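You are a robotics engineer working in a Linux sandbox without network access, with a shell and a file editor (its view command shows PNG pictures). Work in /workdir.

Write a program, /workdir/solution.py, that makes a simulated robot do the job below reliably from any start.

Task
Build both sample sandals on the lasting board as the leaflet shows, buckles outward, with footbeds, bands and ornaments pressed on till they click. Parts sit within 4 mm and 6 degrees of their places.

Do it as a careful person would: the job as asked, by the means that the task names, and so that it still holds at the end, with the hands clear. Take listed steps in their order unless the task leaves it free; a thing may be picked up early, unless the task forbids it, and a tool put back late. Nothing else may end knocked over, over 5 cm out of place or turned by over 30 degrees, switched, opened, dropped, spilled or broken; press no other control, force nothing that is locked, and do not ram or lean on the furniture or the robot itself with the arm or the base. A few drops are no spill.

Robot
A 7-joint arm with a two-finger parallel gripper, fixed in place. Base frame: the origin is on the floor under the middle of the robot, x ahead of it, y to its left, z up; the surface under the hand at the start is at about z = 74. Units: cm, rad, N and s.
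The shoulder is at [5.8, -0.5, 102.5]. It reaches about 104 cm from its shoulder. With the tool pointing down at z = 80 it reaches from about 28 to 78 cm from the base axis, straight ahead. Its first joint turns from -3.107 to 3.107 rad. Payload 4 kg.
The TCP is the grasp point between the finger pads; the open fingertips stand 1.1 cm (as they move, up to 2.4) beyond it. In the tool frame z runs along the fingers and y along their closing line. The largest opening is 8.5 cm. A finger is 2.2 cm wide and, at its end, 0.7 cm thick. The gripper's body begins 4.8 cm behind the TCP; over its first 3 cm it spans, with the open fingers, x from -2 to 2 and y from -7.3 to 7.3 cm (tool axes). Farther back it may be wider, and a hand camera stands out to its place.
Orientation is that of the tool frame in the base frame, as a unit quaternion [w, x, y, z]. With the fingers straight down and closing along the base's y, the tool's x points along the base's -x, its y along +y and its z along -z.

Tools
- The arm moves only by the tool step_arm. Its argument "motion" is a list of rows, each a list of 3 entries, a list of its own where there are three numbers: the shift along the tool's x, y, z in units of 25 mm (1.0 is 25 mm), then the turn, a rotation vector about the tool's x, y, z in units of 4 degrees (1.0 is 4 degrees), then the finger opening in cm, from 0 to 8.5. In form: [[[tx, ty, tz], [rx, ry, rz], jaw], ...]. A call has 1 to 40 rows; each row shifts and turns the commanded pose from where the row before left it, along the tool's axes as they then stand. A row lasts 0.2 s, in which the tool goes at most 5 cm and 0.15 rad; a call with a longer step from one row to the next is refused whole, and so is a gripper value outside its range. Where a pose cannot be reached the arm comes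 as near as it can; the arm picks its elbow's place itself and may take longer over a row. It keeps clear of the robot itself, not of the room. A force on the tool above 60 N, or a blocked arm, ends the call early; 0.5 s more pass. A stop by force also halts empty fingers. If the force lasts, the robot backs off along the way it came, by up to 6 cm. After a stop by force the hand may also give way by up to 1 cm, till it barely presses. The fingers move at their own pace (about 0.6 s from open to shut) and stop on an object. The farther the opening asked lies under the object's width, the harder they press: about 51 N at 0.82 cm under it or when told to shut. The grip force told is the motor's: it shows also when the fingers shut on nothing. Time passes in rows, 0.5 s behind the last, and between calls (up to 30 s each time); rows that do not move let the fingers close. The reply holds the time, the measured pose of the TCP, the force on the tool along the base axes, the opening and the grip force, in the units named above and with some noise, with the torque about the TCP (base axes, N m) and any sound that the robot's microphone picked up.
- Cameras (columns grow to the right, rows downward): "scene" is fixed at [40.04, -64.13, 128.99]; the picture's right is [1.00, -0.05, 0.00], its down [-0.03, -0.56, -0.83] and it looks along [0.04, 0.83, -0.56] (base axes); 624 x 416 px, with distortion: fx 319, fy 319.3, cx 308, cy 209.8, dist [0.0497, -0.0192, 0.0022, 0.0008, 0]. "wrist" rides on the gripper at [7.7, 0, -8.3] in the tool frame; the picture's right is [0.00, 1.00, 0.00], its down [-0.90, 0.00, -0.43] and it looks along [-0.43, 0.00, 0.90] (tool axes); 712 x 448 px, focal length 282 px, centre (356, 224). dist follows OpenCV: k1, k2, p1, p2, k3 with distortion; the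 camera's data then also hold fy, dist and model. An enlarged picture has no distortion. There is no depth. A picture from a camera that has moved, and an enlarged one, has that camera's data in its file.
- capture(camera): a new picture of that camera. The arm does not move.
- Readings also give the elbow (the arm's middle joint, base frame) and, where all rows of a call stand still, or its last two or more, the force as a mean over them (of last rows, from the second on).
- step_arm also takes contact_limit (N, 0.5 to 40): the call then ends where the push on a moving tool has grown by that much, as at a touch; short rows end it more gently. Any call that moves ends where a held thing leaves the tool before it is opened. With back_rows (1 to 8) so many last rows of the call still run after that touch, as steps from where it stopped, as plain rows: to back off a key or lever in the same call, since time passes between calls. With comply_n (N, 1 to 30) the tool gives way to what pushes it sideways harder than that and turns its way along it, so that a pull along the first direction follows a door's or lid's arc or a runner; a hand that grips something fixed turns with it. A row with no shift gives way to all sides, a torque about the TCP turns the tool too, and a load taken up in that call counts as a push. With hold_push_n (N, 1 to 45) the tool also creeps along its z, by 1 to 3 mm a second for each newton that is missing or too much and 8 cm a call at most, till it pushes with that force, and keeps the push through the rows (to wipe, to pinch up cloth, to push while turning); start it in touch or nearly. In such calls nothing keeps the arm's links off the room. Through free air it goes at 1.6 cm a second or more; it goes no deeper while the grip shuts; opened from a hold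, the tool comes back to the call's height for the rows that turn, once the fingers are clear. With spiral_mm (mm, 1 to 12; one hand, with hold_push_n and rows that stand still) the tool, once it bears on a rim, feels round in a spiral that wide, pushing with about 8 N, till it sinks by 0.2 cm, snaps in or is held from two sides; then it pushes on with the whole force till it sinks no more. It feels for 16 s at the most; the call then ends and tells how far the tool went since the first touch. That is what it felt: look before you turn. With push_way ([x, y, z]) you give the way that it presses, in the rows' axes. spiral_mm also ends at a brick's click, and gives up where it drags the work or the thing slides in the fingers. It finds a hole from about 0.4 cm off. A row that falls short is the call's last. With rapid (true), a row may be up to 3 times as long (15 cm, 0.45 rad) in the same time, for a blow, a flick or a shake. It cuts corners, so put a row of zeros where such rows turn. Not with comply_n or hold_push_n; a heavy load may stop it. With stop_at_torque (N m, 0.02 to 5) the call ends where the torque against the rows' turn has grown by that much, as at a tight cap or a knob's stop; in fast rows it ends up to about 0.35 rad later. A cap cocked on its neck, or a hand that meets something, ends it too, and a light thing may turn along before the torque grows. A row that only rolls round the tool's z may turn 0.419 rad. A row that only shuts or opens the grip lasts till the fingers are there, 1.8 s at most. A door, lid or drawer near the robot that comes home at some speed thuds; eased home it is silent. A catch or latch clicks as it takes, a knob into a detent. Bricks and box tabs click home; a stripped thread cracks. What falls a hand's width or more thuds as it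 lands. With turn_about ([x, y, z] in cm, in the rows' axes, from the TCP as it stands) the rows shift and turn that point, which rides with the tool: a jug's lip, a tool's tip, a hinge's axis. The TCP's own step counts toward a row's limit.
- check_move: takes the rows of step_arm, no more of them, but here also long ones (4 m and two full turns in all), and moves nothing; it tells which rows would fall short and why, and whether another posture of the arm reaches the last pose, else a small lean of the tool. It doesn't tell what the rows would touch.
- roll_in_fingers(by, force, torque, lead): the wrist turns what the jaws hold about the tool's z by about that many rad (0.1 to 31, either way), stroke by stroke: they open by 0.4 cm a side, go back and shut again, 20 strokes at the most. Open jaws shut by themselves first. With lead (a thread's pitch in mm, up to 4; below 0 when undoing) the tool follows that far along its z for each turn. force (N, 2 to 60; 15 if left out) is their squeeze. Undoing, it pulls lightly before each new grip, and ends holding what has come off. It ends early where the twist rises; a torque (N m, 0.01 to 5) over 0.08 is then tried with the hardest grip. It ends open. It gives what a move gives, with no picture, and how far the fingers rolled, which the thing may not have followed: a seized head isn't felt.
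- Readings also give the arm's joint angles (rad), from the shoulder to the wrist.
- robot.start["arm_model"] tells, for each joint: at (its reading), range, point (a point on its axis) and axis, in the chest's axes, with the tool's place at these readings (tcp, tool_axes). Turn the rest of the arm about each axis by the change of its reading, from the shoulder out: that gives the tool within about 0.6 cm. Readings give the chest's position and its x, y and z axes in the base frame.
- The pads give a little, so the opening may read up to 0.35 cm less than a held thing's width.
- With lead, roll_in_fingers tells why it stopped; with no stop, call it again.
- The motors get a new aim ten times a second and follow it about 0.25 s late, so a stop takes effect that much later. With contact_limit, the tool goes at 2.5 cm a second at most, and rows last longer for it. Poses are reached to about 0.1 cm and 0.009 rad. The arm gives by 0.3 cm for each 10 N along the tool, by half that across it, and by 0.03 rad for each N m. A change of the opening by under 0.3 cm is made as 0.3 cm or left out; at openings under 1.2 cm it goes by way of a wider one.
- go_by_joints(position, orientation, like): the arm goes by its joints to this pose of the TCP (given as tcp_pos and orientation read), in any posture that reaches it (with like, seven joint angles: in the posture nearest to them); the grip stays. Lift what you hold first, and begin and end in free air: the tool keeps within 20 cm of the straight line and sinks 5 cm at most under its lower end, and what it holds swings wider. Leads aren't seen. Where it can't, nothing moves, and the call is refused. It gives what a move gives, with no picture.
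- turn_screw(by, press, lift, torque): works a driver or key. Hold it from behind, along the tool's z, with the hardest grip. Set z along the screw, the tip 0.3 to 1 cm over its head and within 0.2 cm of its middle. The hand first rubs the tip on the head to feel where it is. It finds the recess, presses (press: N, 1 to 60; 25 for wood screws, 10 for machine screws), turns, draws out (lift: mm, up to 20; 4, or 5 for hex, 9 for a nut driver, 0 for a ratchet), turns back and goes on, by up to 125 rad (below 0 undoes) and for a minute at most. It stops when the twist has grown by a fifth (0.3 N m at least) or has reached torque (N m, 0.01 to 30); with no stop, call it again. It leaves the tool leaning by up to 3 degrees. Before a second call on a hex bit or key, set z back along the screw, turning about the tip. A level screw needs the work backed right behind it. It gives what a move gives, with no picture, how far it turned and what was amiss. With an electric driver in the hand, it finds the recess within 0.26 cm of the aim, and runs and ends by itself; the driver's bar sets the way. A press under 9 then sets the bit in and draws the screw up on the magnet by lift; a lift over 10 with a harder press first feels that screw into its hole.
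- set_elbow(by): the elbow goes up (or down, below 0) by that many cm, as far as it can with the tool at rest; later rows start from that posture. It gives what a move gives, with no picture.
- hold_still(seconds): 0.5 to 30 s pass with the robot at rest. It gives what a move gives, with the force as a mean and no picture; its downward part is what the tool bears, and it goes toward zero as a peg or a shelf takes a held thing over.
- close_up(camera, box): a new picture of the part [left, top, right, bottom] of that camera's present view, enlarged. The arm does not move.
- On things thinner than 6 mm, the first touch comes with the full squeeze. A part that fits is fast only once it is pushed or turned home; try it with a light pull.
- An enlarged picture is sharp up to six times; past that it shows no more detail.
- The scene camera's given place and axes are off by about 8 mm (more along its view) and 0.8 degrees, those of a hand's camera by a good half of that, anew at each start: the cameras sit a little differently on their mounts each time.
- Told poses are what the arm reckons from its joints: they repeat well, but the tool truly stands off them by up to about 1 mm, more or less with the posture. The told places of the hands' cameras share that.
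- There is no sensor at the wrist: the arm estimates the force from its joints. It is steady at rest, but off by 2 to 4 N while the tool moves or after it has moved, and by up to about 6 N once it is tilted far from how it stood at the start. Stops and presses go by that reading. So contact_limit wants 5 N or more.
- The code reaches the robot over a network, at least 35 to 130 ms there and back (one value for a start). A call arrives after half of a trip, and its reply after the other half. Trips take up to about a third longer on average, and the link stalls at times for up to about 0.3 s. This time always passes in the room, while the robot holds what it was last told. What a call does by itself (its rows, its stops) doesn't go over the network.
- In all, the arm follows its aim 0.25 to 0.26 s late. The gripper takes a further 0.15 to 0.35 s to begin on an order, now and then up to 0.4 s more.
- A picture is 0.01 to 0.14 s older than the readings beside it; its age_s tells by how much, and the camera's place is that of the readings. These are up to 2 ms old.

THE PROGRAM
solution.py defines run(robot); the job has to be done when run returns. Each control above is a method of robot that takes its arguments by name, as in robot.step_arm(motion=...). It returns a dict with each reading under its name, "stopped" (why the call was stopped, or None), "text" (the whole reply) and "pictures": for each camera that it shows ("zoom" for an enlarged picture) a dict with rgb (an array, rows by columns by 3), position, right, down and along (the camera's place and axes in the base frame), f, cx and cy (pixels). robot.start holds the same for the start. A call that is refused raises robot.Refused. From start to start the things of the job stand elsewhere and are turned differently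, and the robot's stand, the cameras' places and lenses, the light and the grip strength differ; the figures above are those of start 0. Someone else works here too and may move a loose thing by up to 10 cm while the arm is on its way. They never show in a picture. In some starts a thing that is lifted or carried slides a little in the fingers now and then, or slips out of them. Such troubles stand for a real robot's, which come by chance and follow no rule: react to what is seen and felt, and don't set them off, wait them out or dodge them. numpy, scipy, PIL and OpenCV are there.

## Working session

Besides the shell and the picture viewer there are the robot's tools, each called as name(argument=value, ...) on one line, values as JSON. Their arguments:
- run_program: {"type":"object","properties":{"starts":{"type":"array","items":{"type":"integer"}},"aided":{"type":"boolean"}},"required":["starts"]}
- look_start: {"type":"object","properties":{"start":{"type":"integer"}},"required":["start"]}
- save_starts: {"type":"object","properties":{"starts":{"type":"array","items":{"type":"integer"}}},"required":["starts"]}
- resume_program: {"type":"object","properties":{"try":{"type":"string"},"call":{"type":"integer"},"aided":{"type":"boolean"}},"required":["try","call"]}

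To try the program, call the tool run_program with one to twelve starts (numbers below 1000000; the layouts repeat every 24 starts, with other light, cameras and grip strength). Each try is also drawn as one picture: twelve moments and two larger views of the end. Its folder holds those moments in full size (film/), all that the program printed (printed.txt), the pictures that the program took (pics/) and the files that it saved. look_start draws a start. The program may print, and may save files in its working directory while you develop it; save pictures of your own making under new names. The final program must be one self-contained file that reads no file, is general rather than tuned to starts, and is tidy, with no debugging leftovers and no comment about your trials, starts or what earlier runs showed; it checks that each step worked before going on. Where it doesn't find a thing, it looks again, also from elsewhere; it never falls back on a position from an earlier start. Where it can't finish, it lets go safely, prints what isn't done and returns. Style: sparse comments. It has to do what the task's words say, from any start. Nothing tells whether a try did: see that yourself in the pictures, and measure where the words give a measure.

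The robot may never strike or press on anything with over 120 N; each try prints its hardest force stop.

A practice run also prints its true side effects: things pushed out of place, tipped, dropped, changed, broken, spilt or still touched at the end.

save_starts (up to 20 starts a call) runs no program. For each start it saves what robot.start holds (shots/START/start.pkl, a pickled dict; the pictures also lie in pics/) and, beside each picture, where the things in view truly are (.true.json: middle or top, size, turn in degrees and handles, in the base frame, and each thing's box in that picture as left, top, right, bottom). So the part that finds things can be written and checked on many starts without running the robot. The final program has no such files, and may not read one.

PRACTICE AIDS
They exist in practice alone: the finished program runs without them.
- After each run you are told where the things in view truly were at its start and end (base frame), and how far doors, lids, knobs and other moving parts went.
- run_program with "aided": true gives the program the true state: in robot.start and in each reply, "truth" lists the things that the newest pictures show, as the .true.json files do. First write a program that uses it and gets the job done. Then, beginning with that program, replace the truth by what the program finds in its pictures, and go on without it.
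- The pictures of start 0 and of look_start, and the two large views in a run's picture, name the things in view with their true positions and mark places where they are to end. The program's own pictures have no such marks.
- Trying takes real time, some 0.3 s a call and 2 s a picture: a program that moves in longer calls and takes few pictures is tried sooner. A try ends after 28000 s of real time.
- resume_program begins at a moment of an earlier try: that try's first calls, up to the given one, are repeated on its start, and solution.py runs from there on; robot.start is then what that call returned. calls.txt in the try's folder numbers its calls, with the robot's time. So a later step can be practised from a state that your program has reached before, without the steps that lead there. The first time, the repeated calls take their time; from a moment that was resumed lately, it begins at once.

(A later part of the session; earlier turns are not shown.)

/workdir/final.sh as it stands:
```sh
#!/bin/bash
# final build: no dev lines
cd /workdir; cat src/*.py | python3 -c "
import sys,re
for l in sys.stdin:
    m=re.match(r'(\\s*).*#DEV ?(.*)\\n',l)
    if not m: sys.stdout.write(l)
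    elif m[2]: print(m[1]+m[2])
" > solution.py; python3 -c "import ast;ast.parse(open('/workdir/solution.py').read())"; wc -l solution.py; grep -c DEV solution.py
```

run_program(starts=[656,657,659,661])

```text
start 656: the program ran to its end; ended at 1937 s after 995 calls; force stops 0; side effects: none; picture: runs/082_start656/film.png
truly, at the start (base frame, cm): left outsole middle [69.3, 4.9, 75.1], turned 88.0 degrees; left midsole middle [68.4, 50.0, 74.5], turned 92.0 degrees; right outsole middle [67.5, 40.1, 75.1], turned 92.0 degrees; right midsole middle [65.8, -5.7, 74.5], turned 93.0 degrees; left footbed middle [67.8, -15.7, 74.5], turned 90.0 degrees; toe band middle [52.1, 6.4, 75.0], turned 147.0 degrees; flower ornament middle [49.5, 24.1, 74.5], turned 9.0 degrees; buckle band middle [41.9, 60.0, 75.0], turned 6.0 degrees; instep band middle [68.6, -30.3, 75.1], turned 52.0 degrees; concho ornament middle [50.3, 14.0, 74.5], turned 77.0 degrees; right footbed middle [63.8, 63.4, 74.5], turned 85.0 degrees; toe band middle [46.6, 48.8, 75.0], turned 178.0 degrees; flower ornament middle [51.3, 30.4, 74.5], turned 89.0 degrees; buckle band middle [43.3, -4.2, 75.0], turned -135.0 degrees; instep band middle [35.1, 49.1, 75.1], turned -84.0 degrees; concho ornament middle [52.9, 46.9, 74.5], turned -62.0 degrees
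truly, at the end (base frame, cm): left outsole middle [66.9, 17.7, 76.7], turned 90.0 degrees; left midsole middle [66.9, 17.7, 76.9], turned 89.0 degrees; right outsole middle [67.1, 28.3, 76.7], turned 89.0 degrees; right midsole middle [67.1, 28.3, 76.9], turned 89.0 degrees; left footbed middle [66.9, 17.7, 78.0], turned 90.0 degrees; toe band middle [60.3, 18.0, 79.8], turned 90.0 degrees; flower ornament middle [60.3, 18.0, 81.8], turned -1.0 degrees; buckle band middle [64.2, 17.6, 80.1], turned 89.0 degrees; instep band middle [68.1, 17.5, 80.8], turned 89.0 degrees; concho ornament middle [68.1, 17.5, 83.8], turned 92.0 degrees; right footbed middle [67.1, 28.3, 78.0], turned 89.0 degrees; toe band middle [60.5, 28.2, 79.8], turned 89.0 degrees; flower ornament middle [60.5, 28.2, 81.8], turned 89.0 degrees; buckle band middle [64.4, 28.5, 80.1], turned 89.0 degrees; instep band middle [68.3, 28.4, 80.8], turned 89.0 degrees; concho ornament middle [68.3, 28.4, 83.8], turned -83.0 degrees
right concho: the fingers missed it
as built [] [[80.95, 80.99], [81.04, 81.0]]
0 left footbed [-0.354 -0.35  -0.02 ] before [81.09, 81.43] calls 84 after [80.96, 81.0] []
1 right footbed [ 0.45  -0.268 -0.007] before [81.07, 80.98] calls 31 after [81.07, 81.01] []
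2 left footbed [-0.45  -0.073 -0.022] before [81.38, 81.4] calls 86 after [80.95, 80.99] []
3 right footbed [ 0.4   -0.044 -0.025] before [81.05, 81.02] calls 30 after [81.05, 81.0] []

start 657: the program ran to its end; ended at 1967 s after 1098 calls; force stops 0; side effects: none; picture: runs/082_start657/film.png
truly, at the start (base frame, cm): left outsole middle [72.1, -5.2, 75.1], turned 92.0 degrees; left midsole middle [63.7, 41.6, 74.5], turned 94.0 degrees; right outsole middle [73.1, 30.9, 75.1], turned 93.0 degrees; right midsole middle [69.1, -15.8, 74.5], turned 86.0 degrees; left footbed middle [61.1, -39.5, 74.5], turned -97.0 degrees; toe band middle [53.8, -4.4, 75.0], turned -67.0 degrees; flower ornament middle [56.1, 28.9, 74.5], turned 77.0 degrees; buckle band middle [40.6, 46.9, 75.0], turned -95.0 degrees; instep band middle [73.5, -25.9, 75.1], turned -12.0 degrees; concho ornament middle [51.2, 2.4, 74.5], turned -94.0 degrees; right footbed middle [73.8, 60.8, 74.5], turned 30.0 degrees; toe band middle [48.3, 49.3, 75.0], turned -88.0 degrees; flower ornament middle [50.2, 18.9, 74.5], turned 112.0 degrees; buckle band middle [50.9, -13.8, 75.0], turned -174.0 degrees; instep band middle [50.4, 57.3, 75.1], turned 1.0 degrees; concho ornament middle [51.1, 33.3, 74.5], turned -172.0 degrees
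truly, at the end (base frame, cm): left outsole middle [67.0, 7.7, 76.7], turned 89.0 degrees; left midsole middle [66.9, 7.7, 76.9], turned 89.0 degrees; right outsole middle [67.0, 18.3, 76.7], turned 90.0 degrees; right midsole middle [67.0, 18.3, 76.9], turned 90.0 degrees; left footbed middle [67.0, 7.7, 78.0], turned 90.0 degrees; toe band middle [60.3, 8.0, 79.8], turned 90.0 degrees; flower ornament middle [60.3, 8.0, 81.8], turned 45.0 degrees; buckle band middle [64.2, 7.6, 80.1], turned 90.0 degrees; instep band middle [68.1, 7.6, 80.8], turned 90.0 degrees; concho ornament middle [68.1, 7.6, 83.8], turned -125.0 degrees; right footbed middle [67.0, 18.3, 78.0], turned 90.0 degrees; toe band middle [60.3, 18.1, 79.8], turned 90.0 degrees; flower ornament middle [60.3, 18.1, 81.8], turned 90.0 degrees; buckle band middle [64.2, 18.4, 80.1], turned 90.0 degrees; instep band middle [68.2, 18.4, 80.8], turned 89.0 degrees; concho ornament middle [68.2, 18.4, 83.8], turned 147.0 degrees
left outsole: it is not where it was
as built [] [[80.94, 80.97], [80.92, 81.0]]
0 left footbed [-0.355  0.362 -0.023] before [81.24, 81.45] calls 83 after [80.95, 80.98] []
1 right footbed [-0.426 -0.35  -0.018] before [81.07, 81.39] calls 94 after [80.94, 80.98] []
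2 left footbed [ 0.45  -0.007 -0.02 ] before [81.35, 81.16] calls 85 after [80.95, 80.98] []
3 right footbed [ 0.073  0.35  -0.022] before [81.23, 81.38] calls 94 after [80.96, 81.0] []

start 659: the program ran to its end; ended at 1863 s after 1034 calls; force stops 0; side effects: none; picture: runs/082_start659/film.png
truly, at the start (base frame, cm): left outsole middle [70.3, -0.2, 75.1], turned 92.0 degrees; left midsole middle [66.8, 46.8, 74.5], turned 93.0 degrees; right outsole middle [73.3, 36.9, 75.1], turned 91.0 degrees; right midsole middle [70.3, -10.3, 74.5], turned 89.0 degrees; left footbed middle [70.8, -27.3, 74.5], turned 143.0 degrees; toe band middle [44.3, -9.0, 75.0], turned 75.0 degrees; flower ornament middle [50.1, 29.0, 74.5], turned 92.0 degrees; buckle band middle [53.8, 56.9, 75.0], turned -175.0 degrees; instep band middle [53.6, -25.4, 75.1], turned -152.0 degrees; concho ornament middle [51.2, 9.8, 74.5], turned 172.0 degrees; right footbed middle [71.8, 59.8, 74.5], turned -107.0 degrees; toe band middle [50.5, 35.1, 76.0], turned 105.0 degrees; flower ornament middle [55.0, 3.7, 74.5], turned -33.0 degrees; buckle band middle [52.9, -13.1, 75.0], turned 70.0 degrees; instep band middle [39.5, 52.0, 75.1], turned 175.0 degrees; concho ornament middle [45.7, 47.0, 74.5], turned 21.0 degrees
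truly, at the end (base frame, cm): left outsole middle [67.0, 12.7, 76.7], turned 89.0 degrees; left midsole middle [67.0, 12.8, 76.9], turned 89.0 degrees; right outsole middle [67.1, 23.3, 76.7], turned 89.0 degrees; right midsole middle [67.1, 23.2, 76.9], turned 89.0 degrees; left footbed middle [67.0, 12.7, 78.0], turned 89.0 degrees; toe band middle [60.4, 13.0, 79.8], turned 89.0 degrees; flower ornament middle [60.4, 13.0, 81.8], turned 89.0 degrees; buckle band middle [64.2, 12.6, 80.1], turned 89.0 degrees; instep band middle [68.2, 12.6, 80.8], turned 89.0 degrees; concho ornament middle [68.2, 12.6, 83.8], turned -146.0 degrees; right footbed middle [67.1, 23.3, 78.0], turned 89.0 degrees; toe band middle [60.5, 23.1, 79.8], turned 90.0 degrees; flower ornament middle [60.5, 23.1, 81.8], turned -45.0 degrees; buckle band middle [64.4, 23.5, 80.1], turned 90.0 degrees; instep band middle [68.3, 23.4, 80.8], turned 89.0 degrees; concho ornament middle [68.3, 23.4, 83.8], turned 21.0 degrees
as built [] [[80.97, 81.0], [80.98, 81.02]]
0 left footbed [-0.135  0.356  0.006] before [81.29, 81.37] calls 84 after [80.95, 81.01] []
1 right footbed [ 0.153  0.369 -0.016] before [81.37, 81.29] calls 89 after [80.94, 81.01] []
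2 left footbed [-0.45  -0.246 -0.017] before [81.1, 81.46] calls 86 after [80.98, 81.0] []
3 right footbed [ 0.45  -0.068 -0.009] before [80.95, 80.99] calls 31 after [80.99, 80.99] []

start 661: the program ran to its end; ended at 2114 s after 1142 calls; force stops 0; side effects: none; picture: runs/082_start661/film.png
truly, at the start (base frame, cm): left outsole middle [69.3, -4.6, 75.1], turned 95.0 degrees; left midsole middle [67.5, 41.5, 74.5], turned 89.0 degrees; right outsole middle [68.5, 31.3, 75.1], turned 94.0 degrees; right midsole middle [72.8, -15.5, 74.5], turned -95.0 degrees; left footbed middle [78.6, -32.2, 74.5], turned -124.0 degrees; toe band middle [42.2, -14.2, 75.0], turned 117.0 degrees; flower ornament middle [50.8, 8.6, 74.5], turned -109.0 degrees; buckle band middle [39.0, 50.8, 75.0], turned -176.0 degrees; instep band middle [58.4, -38.0, 75.1], turned 31.0 degrees; concho ornament middle [52.2, -11.6, 74.5], turned -20.0 degrees; right footbed middle [67.9, 58.9, 74.5], turned -157.0 degrees; toe band middle [41.0, 39.2, 75.0], turned -51.0 degrees; flower ornament middle [52.3, -3.3, 74.5], turned 6.0 degrees; buckle band middle [54.7, -25.9, 75.0], turned -124.0 degrees; instep band middle [51.8, 43.3, 75.1], turned 131.0 degrees; concho ornament middle [52.1, 30.1, 74.5], turned 84.0 degrees
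truly, at the end (base frame, cm): left outsole middle [67.0, 7.7, 76.7], turned 90.0 degrees; left midsole middle [67.0, 7.7, 76.9], turned 90.0 degrees; right outsole middle [67.1, 18.1, 76.7], turned 90.0 degrees; right midsole middle [67.1, 18.1, 76.9], turned 90.0 degrees; left footbed middle [67.0, 7.7, 78.0], turned 90.0 degrees; toe band middle [60.3, 7.9, 79.8], turned 90.0 degrees; flower ornament middle [60.3, 7.9, 81.8], turned -90.0 degrees; buckle band middle [64.2, 7.5, 80.1], turned 90.0 degrees; instep band middle [68.1, 7.5, 80.8], turned 90.0 degrees; concho ornament middle [68.1, 7.5, 83.8], turned 40.0 degrees; right footbed middle [67.1, 18.1, 78.0], turned 90.0 degrees; toe band middle [60.4, 17.9, 79.8], turned 90.0 degrees; flower ornament middle [60.4, 17.9, 81.8], turned 135.0 degrees; buckle band middle [64.3, 18.3, 80.1], turned 90.0 degrees; instep band middle [68.3, 18.3, 80.8], turned 90.0 degrees; concho ornament middle [68.3, 18.3, 83.8], turned 99.0 degrees
left instep band: the fingers missed it
as built [] [[80.93, 80.96], [80.95, 80.99]]
0 left footbed [ 0.304 -0.35  -0.023] before [80.93, 80.99] calls 82 after [80.92, 80.97] []
1 right footbed [-0.505  0.316  0.015] before [81.09, 81.43] calls 86 after [80.93, 80.97] []
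2 left footbed [-0.355 -0.35  -0.007] before [81.09, 81.4] calls 96 after [80.93, 80.97] []
3 right footbed [-0.279 -0.35   0.011] before [81.12, 81.4] calls 95 after [80.9, 80.98] []
```

```bash
cd /workdir && grep -h "rises" runs/082_start*/log.txt | sed 's/.*footbed //' | tr '\n' ' ' | cut -c1-2000; echo; cp -r src tmp/src_ctx16b; ./final.sh; awk 'length>120' solution.py | head; grep -n "log(\|checkpoint\|dump(\|open(\|pickle\|truth\|traceback" solution.py | head; python3 -m pyflakes solution.py 2>&1 | head; python3 - <<'E'
import ast,re
s=open('/workdir/solution.py').read(); t=ast.parse(s)
names=[n.name for n in ast.walk(t) if isinstance(n,(ast.FunctionDef,ast.ClassDef))]
names+=[x.id for n in t.body if isinstance(n,ast.Assign) for tg in n.targets for x in ast.walk(tg) if isinstance(x,ast.Name)]
names+=[(a.asname or a.name).split('.')[0] for n in t.body if isinstance(n,(ast.Import,ast.ImportFrom)) for a in n.names]
print('unused:',[n for n in set(names) if len(re.findall(r'\b'+n+r'\b',s))<2])
E
grep -n "#" solution.py | grep -v -- "-----" ; sed -n 1,25p solution.py; sed -n '/def set_fingers_on/,$p' solution.py
```

```text
[0.06 0.07] [0.08 0.05] [0.06 0.06] [0.08 0.07] [0.09 0.07] [0.07 0.06] [0.09 0.06] [0.07 0.06] [0.09 0.08] [0.06 0.06] [0.08 0.07] [0.05 0.06] [0.06 0.03] [0.02 0.03] [0.04 0.03] [0.04 0.05] [0.04 0.02] [0.05 0.02] [0.17 0.44] [0.05 0.03] [0.03 0.02] [0.03 0.03] [0.04 0.03] [0.04 0.02] [0.06 0.04] [0.32 0.45] [0.05 0.01] [0.04 0.04] [0.1  0.09] [0.1 0.1] [0.1  0.09] [0.08 0.08] [0.09 0.11] [0.08 0.08] [0.1  0.08] [0.12 0.08] [0.1  0.11] [0.09 0.08] [0.1  0.11] [0.09 0.08] [0.1  0.09] [0.12 0.09] [0.1  0.08] [0.1 0.1] [0.15 0.1 ] [0.12 0.11] [0.11 0.08] [0.12 0.1 ] [0.11 0.1 ] [0.29 0.5 ] [0.12 0.09] [0.12 0.08] [0.12 0.1 ] [0.11 0.09] [0.32 0.52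] [0.12 0.09] [0.11 0.07] 

2456 solution.py
0
1037:    log = np.log(rgb + 6 * grain ** 0.7)
python3.13: No module named pyflakes
unused: []
368:# Board and soles: x towards the heel, y towards the right sandal. Bands: x along the sole, z from the feet up.
384:# Place on the right footbed (x, y), half width, height and breadth.
509:            # The soft outsole droops and turns when it is held far from its middle.
539:    # A flower is held by one petal on each side, or by two, which keeps it from turning.
543:        # When it stands on its edge, the fingers have to keep short of the far side.
621:GIVE = np.array([0.02, 0.02, 0.06])  # cm for each N
961:        # What lies in deep shadow drowns in the grain of a single picture.
964:        # The arm steers by its own reading of the TCP, but the picture tells its axes more finely.
1020:# Colours are (lightness, greenness, blueness) on a log scale, less those of the table.
1029:PALE = 0.4  # lighter things may be overexposed and show no colour
1095:        self.readings += [self.colours, self.colours * (1, 0.75, 0.7)]  # dim colours come out deeper
1224:    # A glint can wash out the top, but not the rim.
1233:    # In hard light a band tints its own shadow.
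1309:    # Some of the candidates keep to the ways in which the part rests on a level surface.
1367:                # Each view sees it a little elsewhere.
1371:                # The soles have one outline; only their pegs, holes and slots tell them apart.
1551:        # So far they may have been partly hidden, and so be taken the wrong way round.
1784:    # A part that slips out of the fingers may skid some way, so it is kept from the table's edge.
2006:        # Held at a slant, a flower turns in the fingers.
2214:        # Glare can blot out half the outline of a white sole.
2218:            # Seen at a slant, the outline tells only roughly where along the sole the slots lie.
2256:            # The snap can draw the sandal up to the hand, out of its recess.
2259:            # It may only have given way in the fingers.
"""Builds the two sample sandals on the lasting board. Units: cm, rad, N."""
import contextlib
import copy
import functools
import itertools

import cv2
import numpy as np
from scipy.ndimage import binary_fill_holes
from scipy.optimize import least_squares
from scipy.sparse.csgraph import dijkstra
from scipy.spatial import KDTree
from scipy.spatial.transform import Rotation

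X, Y, Z = np.eye(3)
TABLE = 74.0


def turn(axis, angle):
    vectors = np.multiply.outer(angle, axis)
    return Rotation.from_rotvec(vectors.reshape(-1, 3)).as_matrix().reshape(np.shape(angle) + (3, 3))


def pose(R=np.eye(3), p=(0, 0, 0)):
    T = np.zeros(np.broadcast_shapes(np.shape(R)[:-2], np.shape(p)[:-1]) + (4, 4))
    def set_fingers_on(self, part, spot):
        """Brings the nearly shut fingers down on a spot on top of the part; returns the tool pose planned there."""
        arm, along = self.arm, heading(self.board[:, 0])
        tools = fingertip_poses(apply(part.pose, spot), [along, along + np.pi])
        tool = first_allowed(self.room(part), tools, PRESS_GAP, [0 * Z, RISE * Z])
        if tool is None:
            raise Trouble('its top cannot be reached')
        arm.grip(PRESS_GAP)
        self.go(shift(z=3) @ tool)
        arm.move(shift(z=1.5) @ tool, rest=1)
        arm.touch(shift(z=-0.5) @ tool)
        return tool

    def rub_round(self, offset, push, swing=0.0):
        """Bears down on a sole, shifts it by offset and rubs it round, so that it drops into its recess."""
        self.arm.move(shift(z=-push) @ self.arm.aim)
        axes, middle = self.arm.aim[:3, :3], self.arm.aim[:3, 3] + offset * [1, 1, 0]
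        for way in (-X, Y, X, -Y, -X, 0 * X):
            self.arm.move(pose(turn(Z, swing * way[1]) @ axes, middle + 0.35 * self.board[:3, :3] @ way), step=0.2)

    def press_home(self, part):
        """Presses on top of a part that sits on its seat; an outsole is rubbed in."""
        arm, clicks, seat = self.arm, self.arm.clicks, self.seat(part)
        spots = [part.top] if part.base else [part.top + x * X for x in (0, -9.5, 3)]
        spot = max(spots, key=lambda spot: max(np.linalg.norm(apply(seat, spot) - apply(part.pose, spot)), 0.21))
        tool = self.set_fingers_on(part, spot)
        if not part.base:
            self.rub_round(apply(seat, spot) - apply(part.pose, spot), 0.15)
        elif arm.clicks == clicks:
            arm.press(FULL_FORCE + 3 * part.presses if part.clicks else GUIDE_FORCE, tool[2, 3] - 1.5)
        part.presses += 1
        part.clicked = arm.clicks > clicks
        if part.clicked:
            part.pose = shift(z=(seat - part.pose)[2, 3]) @ part.pose
        arm.lift_off(RISE)
        arm.grip(OPEN)
        self.inspect(part)

    def settle(self, footbed):
        """Holds a sandal at each end in turn and rubs it into its recess; a snap may have drawn it onto the rim."""
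        arm = self.arm
        self.check_board()
        view = self.look_at(padded(apply(footbed.pose, footbed.points)), 28)
        place, share = fit_level([view], footbed.shape, footbed.pose, 0.6, 0.05, self.around(footbed))
        if share < 0.45:
            raise Trouble('it is not where it was')
        self.carry_along(place @ inv(footbed.pose), footbed.side)
        for end in (-1, 1):
            costs = free_costs(self.room(footbed), footbed, footbed.pose)
            costs[end * footbed.grasps[:, 0, 3] < 3] = np.inf
            if np.isinf(costs).all():
                continue
            choice, back = costs.argmin(), footbed.place_on(self.board) @ inv(footbed.pose)
            tool = footbed.pose @ footbed.grasps[choice]
            arm.grip(opening(footbed.widths[choice]))
            self.go(shift(z=RISE) @ tool)
            self.take_hold(footbed, choice, tool)
            arm.move(shift(z=(tool - back @ tool)[2, 3]) @ back @ arm.aim, step=0.2, rest=1)
            self.rub_round(0 * X, 0.4, 0.025 * end)
            arm.grip(opening(footbed.widths[choice]))
            arm.lift_off(RISE)
            self.carry_along(back, footbed.side)

    def rides_high(self, footbed):
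        """Feels at both ends whether a sandal lies on the rim of its recess."""
        rises = []
        for x in (5.0, -9.9):
            spot = np.array([x, 0, THICKNESS['footbed']])
            tool = self.set_fingers_on(footbed, spot)
            reckoned = apply(footbed.pose, spot) - apply(footbed.place_on(self.board), spot)
            rises.append((self.arm.tool - tool)[2, 3] + reckoned[2])
            self.arm.lift_off(RISE)
        return max(rises) > 0.2

    def check(self):
        """Settles the finished sandals if need be; returns the parts that do not seem to sit right."""
        footbeds = [part for part in self.parts if part.kind == 'footbed']
        for tries_left in (3, 2, 1, 0):
            doubtful = self.look_over()
            for footbed in footbeds:
                try:
                    if all(part.side != footbed.side for part in doubtful) and self.rides_high(footbed):
                        doubtful.append(footbed)
                    if tries_left and any(part.side == footbed.side for part in doubtful):
                        self.settle(footbed)
                except Trouble as trouble:
                    print(f'{footbed.name}: {trouble}')
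                    self.arm.grip(opening(self.arm.gap))
                    self.regain_balance()
            if not doubtful:
                break
        return doubtful

    def look_over(self):
        """Measures the finished sandals against the board, from more sides while some part is in doubt."""
        self.arm.grip(OPEN)
        area = patch(self.board @ shift(z=BOARD_TOP + 3), (-13, 13), (-11, 11))
        doubtful = [part for part in self.parts if part.clicks]
        for yaw in (0, 1.6, -1.6, 2.5):
            view = self.look_at(area, 25, yaw=heading(self.board[:, 0]) + yaw)
            board = fit([view], self.board_shape, self.board, NUDGED, others=self.around(None))[0]
            doubtful = [part for part in doubtful if not self.sits_right(part, view, board)]
            if not doubtful:
                break
        return doubtful

    def sits_right(self, part, view, board):
        seat = part.place_on(board)
        try:
            place, share = fit([view], part.shape, board @ inv(self.board) @ part.pose,
                               [0.4, 0.4, 0.1, 0.01, 0.01, 0.05], others=self.around(part))
        except Trouble:
            return False
        return share > 0.5 and apart(place, seat)[0] < 0.4

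    def stand_clear(self):
        """Leaves the hand empty, open and well above the bench."""
        arm = self.arm
        if self.in_hand is not None:
            try:
                self.put_aside()
            except Trouble:
                arm.glide(shift(z=TABLE - arm.tool[2, 3]) @ arm.tool, step=0.5, contact_limit=6)
                self.let_go()
        if arm.tool[2, 3] < TABLE + 20:
            for up in (14, 9, 4):
                if self.room().allows(shift(z=up) @ arm.aim[None], arm.jaw)[0]:
                    arm.glide(shift(z=up) @ arm.aim)
                    break
        arm.grip(OPEN)


def run(robot):
    builder = Builder(robot)
    doubtful = builder.parts
    try:
        builder.survey()
        for part in builder.parts:
            builder.add(part)
        doubtful = builder.check()
    except Exception as trouble:
        print(f'Stopped: {trouble}.')
    with contextlib.suppress(Trouble, robot.Refused):
        builder.stand_clear()
    missing = [part.name for part in builder.parts if not part.done]
    if missing:
        print(f"Not done: {', '.join(missing)}.")
    elif doubtful:
        print(f"All parts are on, but these do not seem to sit right: {', '.join(part.name for part in doubtful)}.")
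    else:
        print('Both sandals are built.')
```

```bash
cd /workdir; wc -l solution.py; python3 -c "import ast;ast.parse(open('solution.py').read());print('ok')"; grep -n "DEV" solution.py | head; cp solution.py tmp/final_ctx17a.py; ls
```

```text
2456 solution.py
ok
build.sh
dev.py
dev_fit.py
dev_img.py
dev_kin.py
drift.py
final.sh
lg.sh
lib0.py
mont.py
pics
resume.py
runs
seq.py
shots
sl.sh
solution.py
src
start0
stats.py
sub.py
tmp
```

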